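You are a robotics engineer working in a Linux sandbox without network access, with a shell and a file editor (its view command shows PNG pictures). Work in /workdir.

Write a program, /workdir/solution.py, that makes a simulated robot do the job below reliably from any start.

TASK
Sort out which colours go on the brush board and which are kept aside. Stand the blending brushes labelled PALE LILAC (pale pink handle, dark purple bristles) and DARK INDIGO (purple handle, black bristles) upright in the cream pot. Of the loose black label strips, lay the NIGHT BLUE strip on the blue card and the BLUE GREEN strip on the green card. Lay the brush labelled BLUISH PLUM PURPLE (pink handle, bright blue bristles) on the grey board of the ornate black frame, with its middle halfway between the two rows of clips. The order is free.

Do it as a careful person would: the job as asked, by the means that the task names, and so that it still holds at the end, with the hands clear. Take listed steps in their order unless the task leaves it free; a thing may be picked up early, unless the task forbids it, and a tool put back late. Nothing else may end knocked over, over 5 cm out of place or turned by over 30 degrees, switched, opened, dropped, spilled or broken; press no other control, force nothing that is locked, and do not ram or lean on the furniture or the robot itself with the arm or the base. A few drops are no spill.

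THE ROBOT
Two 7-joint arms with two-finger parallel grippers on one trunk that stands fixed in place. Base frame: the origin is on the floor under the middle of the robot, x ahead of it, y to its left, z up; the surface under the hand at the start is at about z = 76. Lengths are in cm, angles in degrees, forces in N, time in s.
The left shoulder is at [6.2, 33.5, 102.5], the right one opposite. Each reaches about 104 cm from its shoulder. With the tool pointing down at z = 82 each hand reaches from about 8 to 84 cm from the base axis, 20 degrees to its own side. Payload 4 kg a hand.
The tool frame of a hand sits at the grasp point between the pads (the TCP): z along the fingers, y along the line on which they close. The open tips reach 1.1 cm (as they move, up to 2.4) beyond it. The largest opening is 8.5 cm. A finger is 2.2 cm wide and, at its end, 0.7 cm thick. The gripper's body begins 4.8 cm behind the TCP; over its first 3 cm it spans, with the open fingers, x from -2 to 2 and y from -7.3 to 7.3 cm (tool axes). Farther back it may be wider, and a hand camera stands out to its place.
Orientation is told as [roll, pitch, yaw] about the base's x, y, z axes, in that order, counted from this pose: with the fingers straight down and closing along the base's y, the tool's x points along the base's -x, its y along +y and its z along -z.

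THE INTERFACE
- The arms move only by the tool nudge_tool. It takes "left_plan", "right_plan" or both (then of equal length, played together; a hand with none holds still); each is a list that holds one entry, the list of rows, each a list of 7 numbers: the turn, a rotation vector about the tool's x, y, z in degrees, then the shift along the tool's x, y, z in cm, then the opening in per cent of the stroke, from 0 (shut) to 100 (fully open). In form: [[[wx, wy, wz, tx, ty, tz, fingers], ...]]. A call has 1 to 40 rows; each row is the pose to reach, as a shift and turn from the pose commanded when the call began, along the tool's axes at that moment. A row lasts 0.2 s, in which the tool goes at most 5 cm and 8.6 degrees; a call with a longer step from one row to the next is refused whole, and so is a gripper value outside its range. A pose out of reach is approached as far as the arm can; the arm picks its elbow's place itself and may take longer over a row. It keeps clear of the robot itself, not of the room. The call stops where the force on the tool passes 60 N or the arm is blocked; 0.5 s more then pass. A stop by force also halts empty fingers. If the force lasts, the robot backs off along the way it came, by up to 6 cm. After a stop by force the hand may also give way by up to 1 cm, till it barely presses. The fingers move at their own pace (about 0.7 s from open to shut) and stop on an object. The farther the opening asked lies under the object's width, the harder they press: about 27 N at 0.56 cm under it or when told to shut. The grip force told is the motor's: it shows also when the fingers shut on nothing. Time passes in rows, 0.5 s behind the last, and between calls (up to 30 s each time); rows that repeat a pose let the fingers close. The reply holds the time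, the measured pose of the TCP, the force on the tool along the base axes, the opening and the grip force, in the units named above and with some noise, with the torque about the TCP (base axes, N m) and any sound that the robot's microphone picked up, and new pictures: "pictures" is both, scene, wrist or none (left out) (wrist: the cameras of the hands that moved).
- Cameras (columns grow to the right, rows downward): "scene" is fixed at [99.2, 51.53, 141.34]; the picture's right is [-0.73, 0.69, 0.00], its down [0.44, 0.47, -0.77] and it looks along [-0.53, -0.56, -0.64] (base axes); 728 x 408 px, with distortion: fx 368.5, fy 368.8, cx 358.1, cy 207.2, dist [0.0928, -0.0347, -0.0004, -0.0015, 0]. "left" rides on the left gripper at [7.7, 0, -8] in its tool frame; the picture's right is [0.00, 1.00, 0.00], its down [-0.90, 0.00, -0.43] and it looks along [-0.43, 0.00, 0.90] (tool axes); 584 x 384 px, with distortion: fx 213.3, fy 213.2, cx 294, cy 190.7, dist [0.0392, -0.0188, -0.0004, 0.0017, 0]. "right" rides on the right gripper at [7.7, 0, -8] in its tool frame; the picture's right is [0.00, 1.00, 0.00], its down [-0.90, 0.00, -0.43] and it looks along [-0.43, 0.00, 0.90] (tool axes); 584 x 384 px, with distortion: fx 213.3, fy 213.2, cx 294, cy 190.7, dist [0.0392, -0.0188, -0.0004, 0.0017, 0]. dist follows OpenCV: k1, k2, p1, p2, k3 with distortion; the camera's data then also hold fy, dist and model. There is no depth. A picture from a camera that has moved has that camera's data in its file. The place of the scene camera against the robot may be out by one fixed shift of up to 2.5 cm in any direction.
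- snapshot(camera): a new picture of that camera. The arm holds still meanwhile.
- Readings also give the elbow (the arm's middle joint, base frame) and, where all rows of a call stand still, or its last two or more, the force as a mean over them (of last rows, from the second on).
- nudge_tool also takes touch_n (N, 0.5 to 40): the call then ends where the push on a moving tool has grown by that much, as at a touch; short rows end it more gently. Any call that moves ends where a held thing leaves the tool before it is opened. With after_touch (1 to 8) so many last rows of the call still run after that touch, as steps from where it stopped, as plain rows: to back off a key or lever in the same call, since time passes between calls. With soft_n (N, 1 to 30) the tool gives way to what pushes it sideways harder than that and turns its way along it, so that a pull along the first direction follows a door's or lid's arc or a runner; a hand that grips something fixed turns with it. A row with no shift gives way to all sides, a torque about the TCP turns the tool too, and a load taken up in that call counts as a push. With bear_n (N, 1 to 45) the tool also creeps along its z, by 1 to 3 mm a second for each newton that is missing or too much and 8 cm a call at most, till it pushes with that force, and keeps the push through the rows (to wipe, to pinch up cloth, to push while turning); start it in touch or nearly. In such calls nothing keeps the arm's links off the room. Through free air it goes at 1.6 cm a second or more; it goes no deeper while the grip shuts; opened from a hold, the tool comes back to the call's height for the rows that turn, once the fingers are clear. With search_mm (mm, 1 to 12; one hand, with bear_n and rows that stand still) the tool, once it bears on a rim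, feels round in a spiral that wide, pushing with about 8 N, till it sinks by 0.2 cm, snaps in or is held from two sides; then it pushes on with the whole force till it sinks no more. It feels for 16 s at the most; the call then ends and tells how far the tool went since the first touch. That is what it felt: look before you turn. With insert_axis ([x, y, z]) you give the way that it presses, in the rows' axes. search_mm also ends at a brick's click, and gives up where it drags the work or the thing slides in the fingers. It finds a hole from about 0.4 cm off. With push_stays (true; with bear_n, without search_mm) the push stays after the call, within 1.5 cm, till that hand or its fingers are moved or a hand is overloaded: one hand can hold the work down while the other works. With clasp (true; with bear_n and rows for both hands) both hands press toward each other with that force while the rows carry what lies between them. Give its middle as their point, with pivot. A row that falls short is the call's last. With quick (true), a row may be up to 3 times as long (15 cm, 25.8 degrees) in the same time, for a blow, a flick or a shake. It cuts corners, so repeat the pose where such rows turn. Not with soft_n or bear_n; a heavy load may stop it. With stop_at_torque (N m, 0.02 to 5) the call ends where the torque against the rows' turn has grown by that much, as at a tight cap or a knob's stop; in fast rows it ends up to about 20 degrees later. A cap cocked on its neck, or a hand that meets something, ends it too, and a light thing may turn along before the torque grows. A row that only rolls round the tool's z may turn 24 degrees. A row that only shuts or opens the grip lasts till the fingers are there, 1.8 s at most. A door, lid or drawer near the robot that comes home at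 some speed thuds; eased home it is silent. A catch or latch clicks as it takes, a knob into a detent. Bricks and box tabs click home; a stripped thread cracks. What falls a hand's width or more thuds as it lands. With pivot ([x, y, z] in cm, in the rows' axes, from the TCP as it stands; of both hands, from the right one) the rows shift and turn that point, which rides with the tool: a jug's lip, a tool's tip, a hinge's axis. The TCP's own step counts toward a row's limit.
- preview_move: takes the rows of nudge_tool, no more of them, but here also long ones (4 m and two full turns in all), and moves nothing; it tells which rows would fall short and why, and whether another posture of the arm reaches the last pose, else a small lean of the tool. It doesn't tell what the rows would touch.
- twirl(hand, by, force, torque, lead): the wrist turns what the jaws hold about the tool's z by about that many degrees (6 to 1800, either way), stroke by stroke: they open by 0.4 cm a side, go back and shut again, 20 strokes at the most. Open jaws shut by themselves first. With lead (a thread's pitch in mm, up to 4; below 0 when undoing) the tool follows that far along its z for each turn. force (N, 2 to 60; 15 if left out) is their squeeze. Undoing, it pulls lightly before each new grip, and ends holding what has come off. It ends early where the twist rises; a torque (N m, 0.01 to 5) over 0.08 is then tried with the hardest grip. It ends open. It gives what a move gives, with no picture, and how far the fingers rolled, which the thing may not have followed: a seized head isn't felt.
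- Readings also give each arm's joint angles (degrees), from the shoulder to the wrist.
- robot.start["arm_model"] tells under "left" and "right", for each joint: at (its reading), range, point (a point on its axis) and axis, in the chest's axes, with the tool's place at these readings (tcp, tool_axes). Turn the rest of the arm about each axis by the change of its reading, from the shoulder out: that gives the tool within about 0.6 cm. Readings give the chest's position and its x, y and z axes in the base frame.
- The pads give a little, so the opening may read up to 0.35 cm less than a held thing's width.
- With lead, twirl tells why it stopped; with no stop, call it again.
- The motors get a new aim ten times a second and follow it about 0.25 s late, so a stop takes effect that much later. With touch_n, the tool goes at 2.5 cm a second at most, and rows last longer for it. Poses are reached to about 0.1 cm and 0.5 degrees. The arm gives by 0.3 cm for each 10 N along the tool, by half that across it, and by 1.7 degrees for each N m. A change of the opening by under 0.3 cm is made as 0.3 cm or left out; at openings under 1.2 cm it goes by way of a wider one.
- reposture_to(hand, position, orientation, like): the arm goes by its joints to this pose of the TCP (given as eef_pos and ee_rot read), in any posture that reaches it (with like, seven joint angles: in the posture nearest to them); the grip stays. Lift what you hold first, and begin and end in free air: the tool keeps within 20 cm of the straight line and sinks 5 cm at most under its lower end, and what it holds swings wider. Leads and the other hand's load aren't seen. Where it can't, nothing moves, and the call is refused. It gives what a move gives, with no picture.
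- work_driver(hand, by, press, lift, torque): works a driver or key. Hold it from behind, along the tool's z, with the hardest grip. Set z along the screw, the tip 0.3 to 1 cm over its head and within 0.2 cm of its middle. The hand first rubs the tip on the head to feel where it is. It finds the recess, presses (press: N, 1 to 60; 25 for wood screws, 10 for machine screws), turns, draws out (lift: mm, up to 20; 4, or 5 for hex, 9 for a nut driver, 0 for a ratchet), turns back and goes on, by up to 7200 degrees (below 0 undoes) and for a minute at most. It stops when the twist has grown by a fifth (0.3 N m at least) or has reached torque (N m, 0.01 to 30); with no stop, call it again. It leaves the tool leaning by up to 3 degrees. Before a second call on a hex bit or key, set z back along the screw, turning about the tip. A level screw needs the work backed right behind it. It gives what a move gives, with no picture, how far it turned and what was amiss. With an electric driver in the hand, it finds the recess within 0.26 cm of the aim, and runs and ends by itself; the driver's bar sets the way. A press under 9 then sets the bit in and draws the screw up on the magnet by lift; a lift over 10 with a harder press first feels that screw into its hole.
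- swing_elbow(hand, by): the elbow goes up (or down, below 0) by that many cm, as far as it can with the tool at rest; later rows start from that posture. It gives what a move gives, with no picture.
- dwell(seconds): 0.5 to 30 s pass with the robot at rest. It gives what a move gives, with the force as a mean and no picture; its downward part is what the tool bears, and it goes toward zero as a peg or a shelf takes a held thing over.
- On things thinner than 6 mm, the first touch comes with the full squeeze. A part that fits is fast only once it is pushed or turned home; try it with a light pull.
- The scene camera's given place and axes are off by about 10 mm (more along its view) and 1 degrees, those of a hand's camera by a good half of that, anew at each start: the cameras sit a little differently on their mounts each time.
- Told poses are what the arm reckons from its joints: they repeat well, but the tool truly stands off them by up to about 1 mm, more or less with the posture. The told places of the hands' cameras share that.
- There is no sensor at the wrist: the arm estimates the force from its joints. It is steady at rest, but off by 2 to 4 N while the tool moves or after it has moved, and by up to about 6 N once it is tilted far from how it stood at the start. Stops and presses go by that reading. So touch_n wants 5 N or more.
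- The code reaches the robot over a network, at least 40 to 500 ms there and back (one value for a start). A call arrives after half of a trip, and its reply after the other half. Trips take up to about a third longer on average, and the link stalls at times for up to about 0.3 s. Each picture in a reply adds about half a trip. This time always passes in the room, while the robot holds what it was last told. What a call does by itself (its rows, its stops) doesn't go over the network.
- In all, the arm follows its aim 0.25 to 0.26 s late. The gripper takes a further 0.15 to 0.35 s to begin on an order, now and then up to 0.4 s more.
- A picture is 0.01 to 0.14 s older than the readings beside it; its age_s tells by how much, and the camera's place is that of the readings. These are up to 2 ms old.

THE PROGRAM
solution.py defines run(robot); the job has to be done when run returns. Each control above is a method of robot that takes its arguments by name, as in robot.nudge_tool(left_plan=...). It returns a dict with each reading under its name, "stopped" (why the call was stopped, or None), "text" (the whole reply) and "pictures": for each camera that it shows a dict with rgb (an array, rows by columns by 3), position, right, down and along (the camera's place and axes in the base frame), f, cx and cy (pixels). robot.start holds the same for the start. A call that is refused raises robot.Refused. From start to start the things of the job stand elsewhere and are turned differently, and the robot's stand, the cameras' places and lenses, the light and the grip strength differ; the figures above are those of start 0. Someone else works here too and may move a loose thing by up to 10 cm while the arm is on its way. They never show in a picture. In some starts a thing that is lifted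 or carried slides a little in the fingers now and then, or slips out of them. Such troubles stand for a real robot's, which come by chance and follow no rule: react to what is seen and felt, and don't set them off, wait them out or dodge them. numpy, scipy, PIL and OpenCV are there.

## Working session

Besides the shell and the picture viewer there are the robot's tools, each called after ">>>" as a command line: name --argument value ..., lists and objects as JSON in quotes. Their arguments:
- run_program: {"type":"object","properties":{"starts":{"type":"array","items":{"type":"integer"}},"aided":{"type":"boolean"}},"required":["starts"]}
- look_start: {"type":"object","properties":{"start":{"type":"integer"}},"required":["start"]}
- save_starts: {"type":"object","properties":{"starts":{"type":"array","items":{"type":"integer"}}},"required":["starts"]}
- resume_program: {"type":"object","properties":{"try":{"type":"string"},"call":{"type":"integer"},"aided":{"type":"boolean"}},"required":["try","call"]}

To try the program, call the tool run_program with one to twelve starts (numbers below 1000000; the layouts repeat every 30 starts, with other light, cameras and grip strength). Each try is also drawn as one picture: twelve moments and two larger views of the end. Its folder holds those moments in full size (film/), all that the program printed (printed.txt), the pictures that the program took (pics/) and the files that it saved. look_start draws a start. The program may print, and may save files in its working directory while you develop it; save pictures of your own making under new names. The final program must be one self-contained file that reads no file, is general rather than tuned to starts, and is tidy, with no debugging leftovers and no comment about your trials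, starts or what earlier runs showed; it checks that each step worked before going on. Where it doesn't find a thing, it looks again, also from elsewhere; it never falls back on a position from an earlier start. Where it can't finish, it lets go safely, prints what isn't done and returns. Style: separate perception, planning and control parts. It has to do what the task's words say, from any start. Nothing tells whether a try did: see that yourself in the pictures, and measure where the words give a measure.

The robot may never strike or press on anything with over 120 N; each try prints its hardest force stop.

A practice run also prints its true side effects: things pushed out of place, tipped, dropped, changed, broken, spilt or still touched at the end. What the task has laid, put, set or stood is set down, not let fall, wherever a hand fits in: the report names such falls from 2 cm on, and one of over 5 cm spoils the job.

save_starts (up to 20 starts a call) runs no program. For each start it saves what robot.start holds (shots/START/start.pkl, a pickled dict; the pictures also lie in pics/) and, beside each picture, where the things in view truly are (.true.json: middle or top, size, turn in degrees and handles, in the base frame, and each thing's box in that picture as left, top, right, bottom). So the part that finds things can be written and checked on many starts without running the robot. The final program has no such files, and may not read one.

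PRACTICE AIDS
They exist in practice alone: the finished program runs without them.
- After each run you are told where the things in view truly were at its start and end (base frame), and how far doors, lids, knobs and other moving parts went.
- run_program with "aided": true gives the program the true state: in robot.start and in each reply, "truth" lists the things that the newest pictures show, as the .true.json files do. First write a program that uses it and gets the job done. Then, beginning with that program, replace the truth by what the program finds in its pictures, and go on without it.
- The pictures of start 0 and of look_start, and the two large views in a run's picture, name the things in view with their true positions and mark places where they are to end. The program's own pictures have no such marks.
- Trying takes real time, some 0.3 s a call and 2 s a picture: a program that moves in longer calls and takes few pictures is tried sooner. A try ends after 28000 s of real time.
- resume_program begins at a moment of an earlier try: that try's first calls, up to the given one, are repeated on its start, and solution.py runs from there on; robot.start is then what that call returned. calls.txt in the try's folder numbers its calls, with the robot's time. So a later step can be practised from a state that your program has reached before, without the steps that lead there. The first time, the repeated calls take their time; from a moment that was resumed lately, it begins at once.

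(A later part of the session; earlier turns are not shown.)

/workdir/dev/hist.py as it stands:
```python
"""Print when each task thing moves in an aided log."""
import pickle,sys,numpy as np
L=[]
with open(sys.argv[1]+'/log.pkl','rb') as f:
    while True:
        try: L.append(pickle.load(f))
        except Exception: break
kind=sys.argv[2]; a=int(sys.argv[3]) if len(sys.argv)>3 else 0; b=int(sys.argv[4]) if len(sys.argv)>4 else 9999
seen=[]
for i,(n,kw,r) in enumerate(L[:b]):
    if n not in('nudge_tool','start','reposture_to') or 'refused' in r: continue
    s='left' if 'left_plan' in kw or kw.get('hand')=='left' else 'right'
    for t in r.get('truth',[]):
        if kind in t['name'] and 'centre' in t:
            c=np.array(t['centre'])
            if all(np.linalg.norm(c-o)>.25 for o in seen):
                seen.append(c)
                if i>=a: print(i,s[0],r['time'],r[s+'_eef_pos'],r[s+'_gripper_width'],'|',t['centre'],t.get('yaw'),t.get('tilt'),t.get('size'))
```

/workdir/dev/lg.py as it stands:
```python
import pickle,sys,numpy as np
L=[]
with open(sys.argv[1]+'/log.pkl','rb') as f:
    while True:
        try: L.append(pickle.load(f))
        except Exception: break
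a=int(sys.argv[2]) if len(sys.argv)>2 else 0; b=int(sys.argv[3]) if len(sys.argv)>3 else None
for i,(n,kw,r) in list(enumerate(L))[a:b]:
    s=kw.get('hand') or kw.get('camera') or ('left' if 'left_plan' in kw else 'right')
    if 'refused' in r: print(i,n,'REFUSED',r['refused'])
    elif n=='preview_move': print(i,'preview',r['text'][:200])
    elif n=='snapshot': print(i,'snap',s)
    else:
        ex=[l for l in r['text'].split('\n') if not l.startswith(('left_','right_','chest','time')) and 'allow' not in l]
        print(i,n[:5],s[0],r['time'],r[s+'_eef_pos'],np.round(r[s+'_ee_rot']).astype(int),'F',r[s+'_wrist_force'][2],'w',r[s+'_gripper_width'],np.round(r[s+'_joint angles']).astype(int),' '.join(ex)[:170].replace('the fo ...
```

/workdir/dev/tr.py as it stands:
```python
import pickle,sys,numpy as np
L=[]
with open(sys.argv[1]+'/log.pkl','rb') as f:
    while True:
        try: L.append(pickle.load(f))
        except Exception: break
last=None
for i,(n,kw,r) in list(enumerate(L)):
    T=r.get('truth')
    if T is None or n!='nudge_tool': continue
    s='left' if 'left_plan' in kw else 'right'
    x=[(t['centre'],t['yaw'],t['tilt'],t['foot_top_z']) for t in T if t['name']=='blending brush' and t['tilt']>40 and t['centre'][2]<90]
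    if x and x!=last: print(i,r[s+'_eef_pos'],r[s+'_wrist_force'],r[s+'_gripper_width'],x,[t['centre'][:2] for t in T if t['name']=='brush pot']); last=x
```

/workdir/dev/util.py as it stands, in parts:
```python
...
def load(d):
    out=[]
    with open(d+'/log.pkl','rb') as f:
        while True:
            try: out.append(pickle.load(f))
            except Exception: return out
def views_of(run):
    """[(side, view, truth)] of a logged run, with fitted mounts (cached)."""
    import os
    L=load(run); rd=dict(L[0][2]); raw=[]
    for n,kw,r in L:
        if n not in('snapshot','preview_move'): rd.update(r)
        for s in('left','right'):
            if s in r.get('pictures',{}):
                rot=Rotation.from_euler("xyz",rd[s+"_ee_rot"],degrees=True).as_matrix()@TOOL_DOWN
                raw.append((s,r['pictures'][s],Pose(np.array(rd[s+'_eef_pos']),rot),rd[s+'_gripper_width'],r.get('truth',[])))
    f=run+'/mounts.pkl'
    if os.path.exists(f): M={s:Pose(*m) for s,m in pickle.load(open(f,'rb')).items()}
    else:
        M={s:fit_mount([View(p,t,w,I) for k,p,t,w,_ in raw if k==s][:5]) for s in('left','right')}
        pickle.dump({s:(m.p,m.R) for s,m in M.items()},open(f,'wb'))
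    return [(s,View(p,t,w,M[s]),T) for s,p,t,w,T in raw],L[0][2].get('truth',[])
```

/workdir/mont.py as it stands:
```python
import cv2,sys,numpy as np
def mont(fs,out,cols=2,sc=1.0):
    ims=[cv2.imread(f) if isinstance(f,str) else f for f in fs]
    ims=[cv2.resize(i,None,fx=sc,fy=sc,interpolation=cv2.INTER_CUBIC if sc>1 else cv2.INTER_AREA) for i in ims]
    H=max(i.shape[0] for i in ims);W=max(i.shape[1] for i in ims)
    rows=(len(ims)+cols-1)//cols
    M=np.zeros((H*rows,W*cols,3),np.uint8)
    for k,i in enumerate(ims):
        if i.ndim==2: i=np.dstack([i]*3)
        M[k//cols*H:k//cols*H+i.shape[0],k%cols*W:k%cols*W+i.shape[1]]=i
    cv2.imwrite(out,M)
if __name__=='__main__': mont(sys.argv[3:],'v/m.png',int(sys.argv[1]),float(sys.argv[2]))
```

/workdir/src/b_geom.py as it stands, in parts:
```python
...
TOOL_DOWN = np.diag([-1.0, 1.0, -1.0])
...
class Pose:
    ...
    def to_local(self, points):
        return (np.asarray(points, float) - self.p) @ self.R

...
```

```bash
cd /workdir && cat >> dev/util.py <<'E'
def snaps(run):
    """{call index: (side, view, truth)}"""
    V=views_of(run); L=load(run); idx=[i for i,(n,kw,r) in enumerate(L) for s in('left','right') if s in r.get('pictures',{})]
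    return {i:v for i,v in zip(idx,V) if i}
E
sed -i 's/if k==s\]\[:5\])/if k==s][1:6])/' dev/util.py
cat > dev/show.py <<'E'
import pickle,sys,numpy as np,cv2
sys.path.insert(0,'/workdir'); from mont import mont
ims=[];L=None
for a in sys.argv[3:]:
    if not a.isdigit():
        L=[]
        with open(a+'/log.pkl','rb') as f:
            while True:
                try: L.append(pickle.load(f))
                except Exception: break
    else:
        for p in L[int(a)][2]['pictures'].values():
            im=np.ascontiguousarray(np.asarray(p['rgb'],np.uint8)[...,::-1]); cv2.putText(im,a,(5,25),0,.8,(0,0,255),2); ims.append(im)
mont(ims,'/workdir/v/m.png',int(sys.argv[1]),float(sys.argv[2]))
E
python3 dev/hist.py runs/014_start11 strip 40 420; python3 dev/lg.py runs/014_start11 120 230 | grep -v "every row" | cut -c1-150; python3 dev/lg.py runs/014_start25 101 102; python3 - <<'E'
exec(open('/workdir/dev/util.py').read())
L=load('runs/014_start25'); print(L[101][2]['text']); print(L[0][2]['arm_model']['right']['range'])
E
```

```text
105 r 203.5 [70.83, -28.73, 77.83] 6.27 | [70.8, -28.7, 77.1] None None None
106 r 205.3 [70.67, -28.71, 81.8] 6.24 | [70.7, -28.7, 81.1] None None None
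109 r 210.4 [32.69, -11.04, 81.82] 6.24 | [32.6, -11.0, 81.1] None None None
112 r 212.1 [32.64, -11.06, 79.26] 6.24 | [32.6, -11.0, 78.5] None None None
113 r 213.8 [32.66, -11.03, 77.99] 6.24 | [32.6, -11.0, 77.2] None None None
114 r 215.8 [32.67, -11.03, 78.0] 8.51 | [32.6, -11.0, 76.2] None None None
136 r 256.3 [66.23, -25.73, 77.61] 7.08 | [66.2, -25.7, 76.8] None None None
137 r 258.2 [66.15, -25.81, 81.62] 7.03 | [66.2, -25.8, 80.9] None None None
140 r 262.7 [43.15, -39.72, 81.6] 7.03 | [43.1, -39.7, 80.8] None None None
146 r 267.5 [42.5, -35.13, 94.79] 7.03 | [42.5, -35.2, 94.0] None None None
147 r 269.3 [42.51, -35.14, 94.68] 8.51 | [43.4, -39.1, 76.1] None None None
120 nudge r 227.0 [40.83, -43.81, 94.8] [   0   10 -120] F -0.6 w 8.51 [-72  26 -64 110  17  56  62] 
121 snap right
123 nudge r 231.8 [63.5, -30.31, 82.89] [   0   10 -120] F 0.5 w 8.51 [-24  53 -42  81  31  53  38] 
124 snap right
125 preview right hand would fall short: row 28, 29, 30 (row 28: joint 7 at its end (1 is at the shoulder); short by 0.0 cm and 18.0 degrees; another 
127 nudge r 235.2 [63.52, -30.3, 100.33] [   0   10 -120] F -0.8 w 8.51 [-24  43 -48  65  24  77  42] 
128 repos r 245.7 [66.15, -25.79, 100.08] [ 0  0 27] F -0.1 w 8.51 [  16   45   25   50  -18   88 -150] 
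130 nudge r 247.8 [66.16, -25.79, 82.57] [ 0  0 27] F 0.4 w 8.51 [  18   53   24   68  -21   64 -146] 
131 snap right
132 nudge r 249.8 [66.18, -25.79, 82.59] [ 0  0 27] F 0.2 w 8.51 [  18   53   24   68  -21   64 -146] 
133 nudge r 250.9 [66.18, -25.74, 79.56] [ 0  0 27] F -0.4 w 8.51 [  18   55   23   69  -22   60 -146] 
134 nudge r 252.4 [66.18, -25.75, 77.54] [ 0  0 27] F -0.6 w 8.51 [  18   57   23   69  -22   58 -145] 
135 nudge r 254.9 [66.24, -25.76, 77.09] [ 0  0 27] F 2.1 w 8.57 [  18   57   23   69  -22   58 -145] stopped in row 9 (right hand): TOUCH
136 nudge r 256.3 [66.23, -25.73, 77.61] [ 0  0 27] F 3.7 w 7.08 [  18   57   23   70  -22   58 -146] 
137 nudge r 258.2 [66.15, -25.81, 81.62] [ 0  0 27] F -0.4 w 7.03 [  18   54   24   68  -22   62 -146] 
138 snap right
140 nudge r 262.7 [43.15, -39.72, 81.6] [ 0  0 94] F -0.3 w 7.03 [ -5  30   7 118  -7  33 -69] 
141 nudge r 263.7 [43.33, -39.81, 81.57] [ 0  0 94] F -0.3 w 7.03 [ -5  30   7 118  -6  32 -69] 
142 snap right
143 snap right
144 snap right
146 nudge r 267.5 [42.5, -35.13, 94.79] [  0  10 100] F -0.2 w 7.03 [ 16  14  13 112   9  54 -88] 
147 nudge r 269.3 [42.51, -35.14, 94.68] [  0  10 100] F -0.1 w 8.51 [ 16  14  13 112   9  54 -88] 
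148 snap right
150 nudge r 272.9 [42.32, -34.54, 82.87] [  0  10 100] F 0.8 w 8.51 [ 14  27  11 122  10  31 -93] 
151 snap right
153 nudge r 276.5 [44.09, -35.44, 100.86] [ 0 10 80] F 0.4 w 8.51 [  18   14   17   99    6   70 -103] 
154 snap right
156 nudge r 279.8 [54.81, -34.57, 100.69] [ 0 10 80] F 0.9 w 8.51 [  15   28   17   78    2   76 -100] 
157 snap right
159 nudge r 284.9 [40.62, -38.97, 99.55] [ 0 20  0] F -0.7 w 8.51 [  17   26   36   91   -8   87 -159] 
160 snap right
162 nudge r 290.1 [54.78, -8.55, 100.63] [ 0 10 80] F 0.5 w 8.51 [  37   40   14   58   -1   90 -126] 
163 nudge r 291.2 [54.73, -8.74, 100.75] [ 0 10 80] F 1.1 w 8.51 [  37   39   14   59   -1   89 -126] 
164 snap right
166 nudge r 295.5 [32.68, -8.73, 100.64] [ 0 10 80] F -0.7 w 8.51 [  55   15   11   97    3   76 -146] 
167 nudge r 296.6 [32.79, -8.66, 100.73] [ 0 10 80] F -0.8 w 8.51 [  55   16   11   96    3   76 -145] 
168 snap right
170 nudge r 302.9 [71.7, -38.94, 100.57] [   0   10 -180] F -0.5 w 8.51 [-8 44 -6 48  3 78  4] 
171 nudge r 303.9 [71.64, -39.02, 100.72] [   0   10 -180] F -0.8 w 8.51 [-8 44 -6 49  4 77  4] 
172 snap right
174 nudge r 308.3 [71.64, -12.98, 100.79] [   0   10 -180] F 0.6 w 8.51 [ 17  50  -3  38   6  83 -19] 
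175 snap right
177 nudge r 313.4 [49.61, 13.04, 100.7] [  0  10 180] F -0.2 w 8.51 [ 50  42  -1  52   9  79 -52] 
178 snap right
180 nudge r 318.3 [60.77, 40.32, 84.18] [   0   40 -140] F -1.3 w 8.51 [ 56  78  -2  19  18  46 -24] 
181 nudge r 319.3 [60.63, 40.31, 84.32] [   0   40 -140] F -2.7 w 8.51 [ 57  77  -2  20  18  46 -25] 
182 snap right
184 nudge r 328.8 [42.52, -35.15, 94.62] [  0  10 100] F 0.7 w 8.51 [ 18  14  17 112   7  53 -86] 
185 nudge r 329.9 [42.42, -35.14, 94.78] [  0  10 100] F 0.3 w 8.51 [ 19  14  17 112   8  54 -87] 
186 snap right
188 nudge r 338.2 [29.86, -65.89, 108.08] [   0    0 -120] F -1.1 w 8.51 [-46  13  11  85  -3  82 117] 
189 nudge r 339.2 [29.95, -66.06, 107.97] [   0    0 -120] F 0.0 w 8.51 [-46  13  11  85  -3  82 117] 
191 nudge l 344.1 [67.1, 54.4, 85.61] [  0 -10 100] F -0.9 w 8.51 [-18  56 -10  54  19  71  87] 
192 nudge l 345.2 [67.07, 54.51, 85.52] [  0 -10 100] F 0.0 w 8.51 [-19  56 -10  54  19  71  87] 
193 snap left
195 nudge l 348.7 [67.57, 51.39, 100.9] [  0  10 100] F -0.2 w 8.51 [-26  55 -19  28   5  99  96] 
196 snap left
198 nudge l 353.8 [71.61, 39.02, 100.84] [  0  10 180] F 0.5 w 8.51 [-6 44 -2 49  0 77  6] 
199 snap left
201 nudge l 358.0 [63.45, 53.47, 82.93] [  0  10 160] F 0.4 w 8.51 [-29  48 -10  76   0  48  42] 
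202 snap left
204 nudge l 364.3 [68.63, 51.2, 82.86] [  0   0 -85] F 0.0 w 8.51 [ -8  59  21  52 -19  72 -69] 
205 snap left
207 nudge l 367.5 [69.61, 45.93, 82.89] [  0  10 -80] F -0.6 w 8.51 [  4  60  28  54 -14  70 -84] 
208 snap left
210 nudge l 370.2 [68.77, 51.11, 82.85] [  0   0 -85] F 0.2 w 8.51 [ -8  59  21  52 -19  72 -69] 
211 snap left
213 nudge l 373.2 [69.69, 45.8, 82.94] [  0  10 -80] F 0.0 w 8.51 [  4  60  27  54 -14  70 -84] 
214 snap left
216 nudge l 376.1 [68.76, 51.13, 82.87] [  0   0 -85] F -0.6 w 8.51 [ -8  59  21  52 -19  72 -69] 
217 snap left
219 nudge l 379.2 [69.72, 45.76, 82.97] [  0  10 -80] F -0.4 w 8.51 [  4  59  27  54 -14  70 -84] 
220 nudge l 380.3 [69.71, 46.0, 82.81] [  0  10 -80] F 0.2 w 8.51 [  4  60  27  54 -14  70 -84] 
221 nudge l 381.4 [69.67, 45.78, 82.91] [  0  10 -80] F -0.8 w 8.51 [  4  59  27  54 -14  70 -84] 
222 snap left
224 nudge l 384.1 [68.74, 51.07, 82.89] [  0   0 -84] F 0.0 w 8.51 [ -8  59  21  52 -19  71 -70] 
225 nudge l 385.2 [68.79, 51.13, 82.77] [  0   0 -85] F 0.7 w 8.51 [ -9  59  20  52 -19  72 -69] 
226 snap left
227 nudge l 387.6 [68.82, 51.19, 82.82] [  0   0 -85] F -0.4 w 7.53 [ -8  59  21  52 -19  72 -70] 
228 nudge l 388.6 [68.8, 51.14, 79.95] [  0   0 -85] F 0.3 w 7.53 [ -8  61  20  54 -19  68 -69] 
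229 nudge l 390.1 [68.93, 51.2, 78.19] [  0   0 -85] F 5.1 w 7.59 [ -8  62  20  55 -19  66 -69] 
101 preview right hand would fall short: row 24, 25, 26, 27, 28, 29, 30, 31, 32, 33, 34, 35 (row 24: joint 7 at its end (1 is at the shoulder); short by 0.1 cm and 92.0 degrees; another posture of the arm reaches
right hand would fall short: row 24, 25, 26, 27, 28, 29, 30, 31, 32, 33, 34, 35 (row 24: joint 7 at its end (1 is at the shoulder); short by 0.1 cm and 92.0 degrees; another posture of the arm reaches the last pose)
[[-175.0, 175.0], [-126.0, 126.0], [-175.0, 175.0], [2.0, 145.0], [-175.0, 175.0], [-117.0, 117.0], [-175.0, 175.0]]
```

```bash
cd /workdir; ls dev; python3 dev/show.py 3 1.0 runs/014_start25 114 121 runs/014_start11 138 142 148 151 186 202 226
```

```text
base.py
e1.py
e2.py
e3.py
e4.py
e5.py
e6.py
ed.py
ev.py
ev_read.py
hist.py
kin_test.py
lg.py
logwrap.py
mock.py
show.py
t1.py
t2.py
t3.py
tr.py
util.py
```

View /workdir/v/m.png

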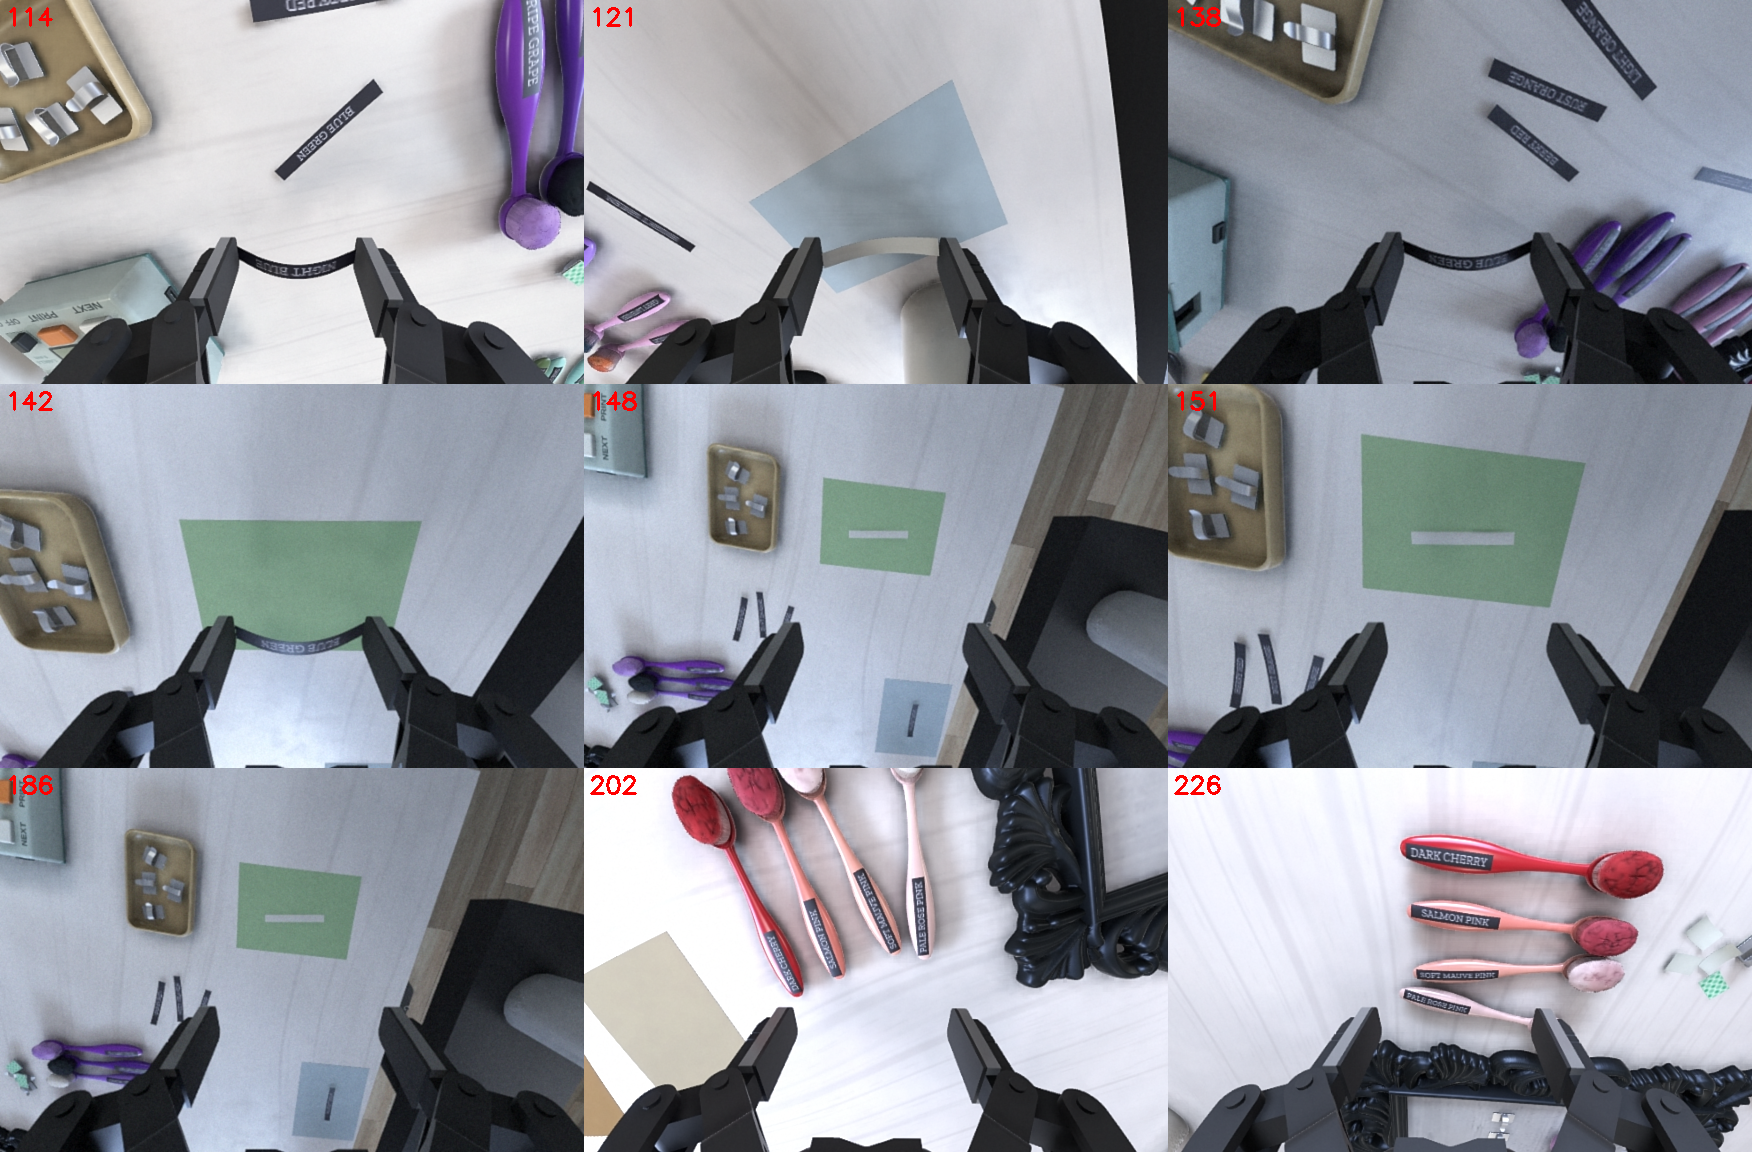

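```bash
cd /workdir && for s in 20 8 11 25; do echo == $s; python3 dev/tr.py runs/014_start$s | cut -c1-220; done
cat > dev/inhand.py <<'E'
"""Pose of the held brush in the tool frame, printed when it changes."""
exec(open('/workdir/dev/util.py').read())
for run in sys.argv[1:]:
    L=load(run); last=None; out=[]
    for i,(n,kw,r) in enumerate(L):
        if n not in('nudge_tool','reposture_to') or 'refused' in r: continue
        s='left' if 'left_plan' in kw or kw.get('hand')=='left' else 'right'
        if r['stopped'] and 'as was asked' not in r['stopped']: out.append(f'{i} STOP {r["stopped"][:70]}')
        if r[s+'_finger_force']<8: last=None; continue
        P=Pose(np.array(r[s+'_eef_pos']),Rotation.from_euler("xyz",r[s+"_ee_rot"],degrees=True).as_matrix()@TOOL_DOWN)
        B=[P.to_local(t['centre']) for t in r.get('truth',[]) if t['name']=='blending brush']
        if not B: continue
        b=min(B,key=np.linalg.norm)
        if last is None or np.linalg.norm(b-last)>.25: out.append(f'{"*" if last is None else "CHANGED "}{i} {np.round(b,1)} w{r[s+"_gripper_width"]} f{r[s+"_finger_force"]:.0f}'); last=b
    print(run,'; '.join(out))
E
python3 dev/inhand.py runs/013_start0 runs/014_start{20,8,11,25}
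```

```text
== 20
186 [28.23, 13.18, 87.51] [0.8, 1.9, -1.2] 0.71 [([29.4, 12.8, 85.2], -15.0, 84, [77.6, 92.7])] [[27.1, 13.4]]
187 [28.25, 13.23, 86.43] [-0.6, 1.3, 1.9] 0.71 [([29.5, 12.8, 84.1], -15.0, 84, [76.5, 91.6])] [[27.1, 13.4]]
189 [28.25, 13.23, 86.43] [-0.9, 1.2, 1.4] 1.41 [([29.8, 12.9, 84.0], -10.0, 80, [76.5, 91.6])] [[27.1, 13.4]]
241 [26.33, 14.48, 87.57] [1.0, 0.5, 1.5] 0.71 [([26.9, 15.6, 85.2], 91.0, 84, [77.6, 92.8]), ([29.8, 12.9, 84.0], -10.0, 80, [76.5, 91.6])] [[27.1, 13.4]]
242 [26.36, 14.45, 86.44] [1.2, 1.5, 1.6] 0.67 [([26.9, 15.6, 84.1], 90.0, 83, [76.5, 91.6]), ([29.8, 12.9, 84.0], -10.0, 80, [76.5, 91.6])] [[27.1, 13.4]]
244 [26.36, 14.44, 86.44] [1.1, 1.4, 1.4] 1.41 [([26.3, 15.2, 82.9], 90.0, 97, [75.8, 90.0]), ([29.8, 12.9, 84.0], -10.0, 80, [76.5, 91.6])] [[27.1, 13.4]]
== 8
267 [39.57, 14.38, 87.59] [1.0, -1.3, 0.8] 0.73 [([40.8, 14.0, 85.1], -13.0, 83, [77.6, 92.7])] [[38.2, 14.5]]
268 [39.56, 14.38, 86.51] [0.5, -0.9, 1.5] 0.73 [([40.8, 14.0, 84.1], -12.0, 83, [76.5, 91.6])] [[38.2, 14.5]]
270 [39.54, 14.38, 86.51] [0.0, -1.1, 0.5] 1.4 [([41.0, 13.9, 84.0], -16.0, 81, [76.5, 91.6])] [[38.3, 14.5]]
== 11
502 [31.35, 26.54, 87.6] [1.7, 0.1, 0.5] 0.73 [([31.3, 27.9, 85.2], 88.0, 83, [77.7, 92.8])] [[31.4, 25.2]]
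503 [31.36, 26.54, 86.4] [1.1, -0.8, 1.3] 0.73 [([31.3, 27.8, 84.1], 88.0, 83, [76.5, 91.6])] [[31.4, 25.2]]
505 [31.33, 26.57, 86.41] [1.3, -1.2, 0.9] 1.4 [([31.3, 28.2, 84.0], 91.0, 81, [76.5, 91.6])] [[31.4, 25.4]]
== 25
205 [35.01, 5.81, 87.56] [0.1, 0.2, 3.0] 0.71 [([33.9, 6.5, 85.2], 150.0, 83, [77.7, 92.8])] [[36.0, 5.2]]
206 [34.97, 5.83, 86.38] [-0.4, 1.4, 3.2] 0.71 [([33.9, 6.5, 84.1], 150.0, 82, [76.5, 91.6])] [[36.0, 5.2]]
208 [34.97, 5.83, 86.38] [-0.2, 1.2, 2.7] 1.4 [([35.4, 5.7, 83.1], 154.0, 55, [76.2, 89.9])] [[36.0, 5.2]]
209 [36.41, 5.01, 87.58] [-0.2, 0.7, 1.7] 1.4 [([35.8, 5.5, 82.9], 156.0, 53, [76.2, 89.6])] [[36.0, 5.2]]
254 [36.48, 4.01, 87.57] [3.8, 2.5, -1.3] 0.71 [([35.6, 3.0, 85.2], -105.0, 84, [77.6, 92.7]), ([35.8, 5.5, 82.9], 156.0, 53, [76.2, 89.6])] [[36.0, 5.2]]
255 [36.51, 3.98, 86.43] [1.2, 1.8, -0.6] 0.71 [([35.6, 3.0, 84.1], -105.0, 84, [76.5, 91.6]), ([35.8, 5.5, 82.9], 156.0, 53, [76.2, 89.6])] [[36.0, 5.2]]
257 [36.53, 3.99, 86.43] [1.4, 1.9, -0.8] 1.4 [([35.7, 3.8, 83.1], -96.0, 80, [75.9, 90.2]), ([35.8, 5.6, 82.9], 155.0, 53, [76.2, 89.6])] [[36.0, 5.2]]
258 [37.53, 5.24, 87.57] [-1.5, 2.0, -0.9] 1.4 [([35.8, 3.9, 83.1], -93.0, 77, [75.9, 90.2]), ([35.8, 5.6, 82.9], 155.0, 53, [76.2, 89.6])] [[36.0, 5.2]]
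runs/013_start0 *43 [-1.5 -0.   1.2] w0.78 f27; *175 [-1.9  0.   1.4] w0.78 f27; *193 [-1.2 -0.   2.5] w0.71 f27; *225 [-1.5  0.   1.3] w0.81 f26; *243 [-1.1  0.   2.4] w0.71 f27
runs/014_start20 *44 [-1.9 -0.1  1.2] w0.71 f26; *158 [-1.8 -0.   1.3] w0.76 f26; *176 [-1.2  0.   2.4] w0.71 f26; *208 [-1.9 -0.   1.3] w0.76 f26; *232 [-1.3  0.   2.4] w0.71 f25
runs/014_start8 *46 [-1.9  0.1  1.3] w0.76 f34; CHANGED 49 [-2.  -0.2  1.3] w0.73 f35; *183 [-2.   0.   1.2] w0.73 f35; *212 [-1.8  0.   1.1] w0.76 f35; *231 [-1.2  0.1  2.5] w0.73 f35; *258 [-1.3 -0.   2.5] w0.73 f34
runs/014_start11 *43 [-1.6 -0.   1.1] w0.76 f29; 231 STOP stopped in row 4 (left hand): the held thing left the tool; the comman; *283 [-2.   0.   1.4] w0.73 f29; *302 [-1.2 -0.   2.4] w0.73 f29; *334 [-1.2 -0.1  2.5] w0.73 f29; *471 [-1.7 -0.   1.3] w0.76 f29; *493 [-1.2 -0.   2.5] w0.73 f28; 669 STOP stopped in row 4 (left hand): the held thing left the tool; the comman
runs/014_start25 *43 [-1.6 -0.   1.1] w0.76 f38; *178 [-1.9 -0.   1.4] w0.76 f39; *196 [-1.1  0.   2.4] w0.71 f39; *227 [-1.7  0.   1.3] w0.81 f39; *245 [-1.2 -0.1  2.5] w0.71 f39
```

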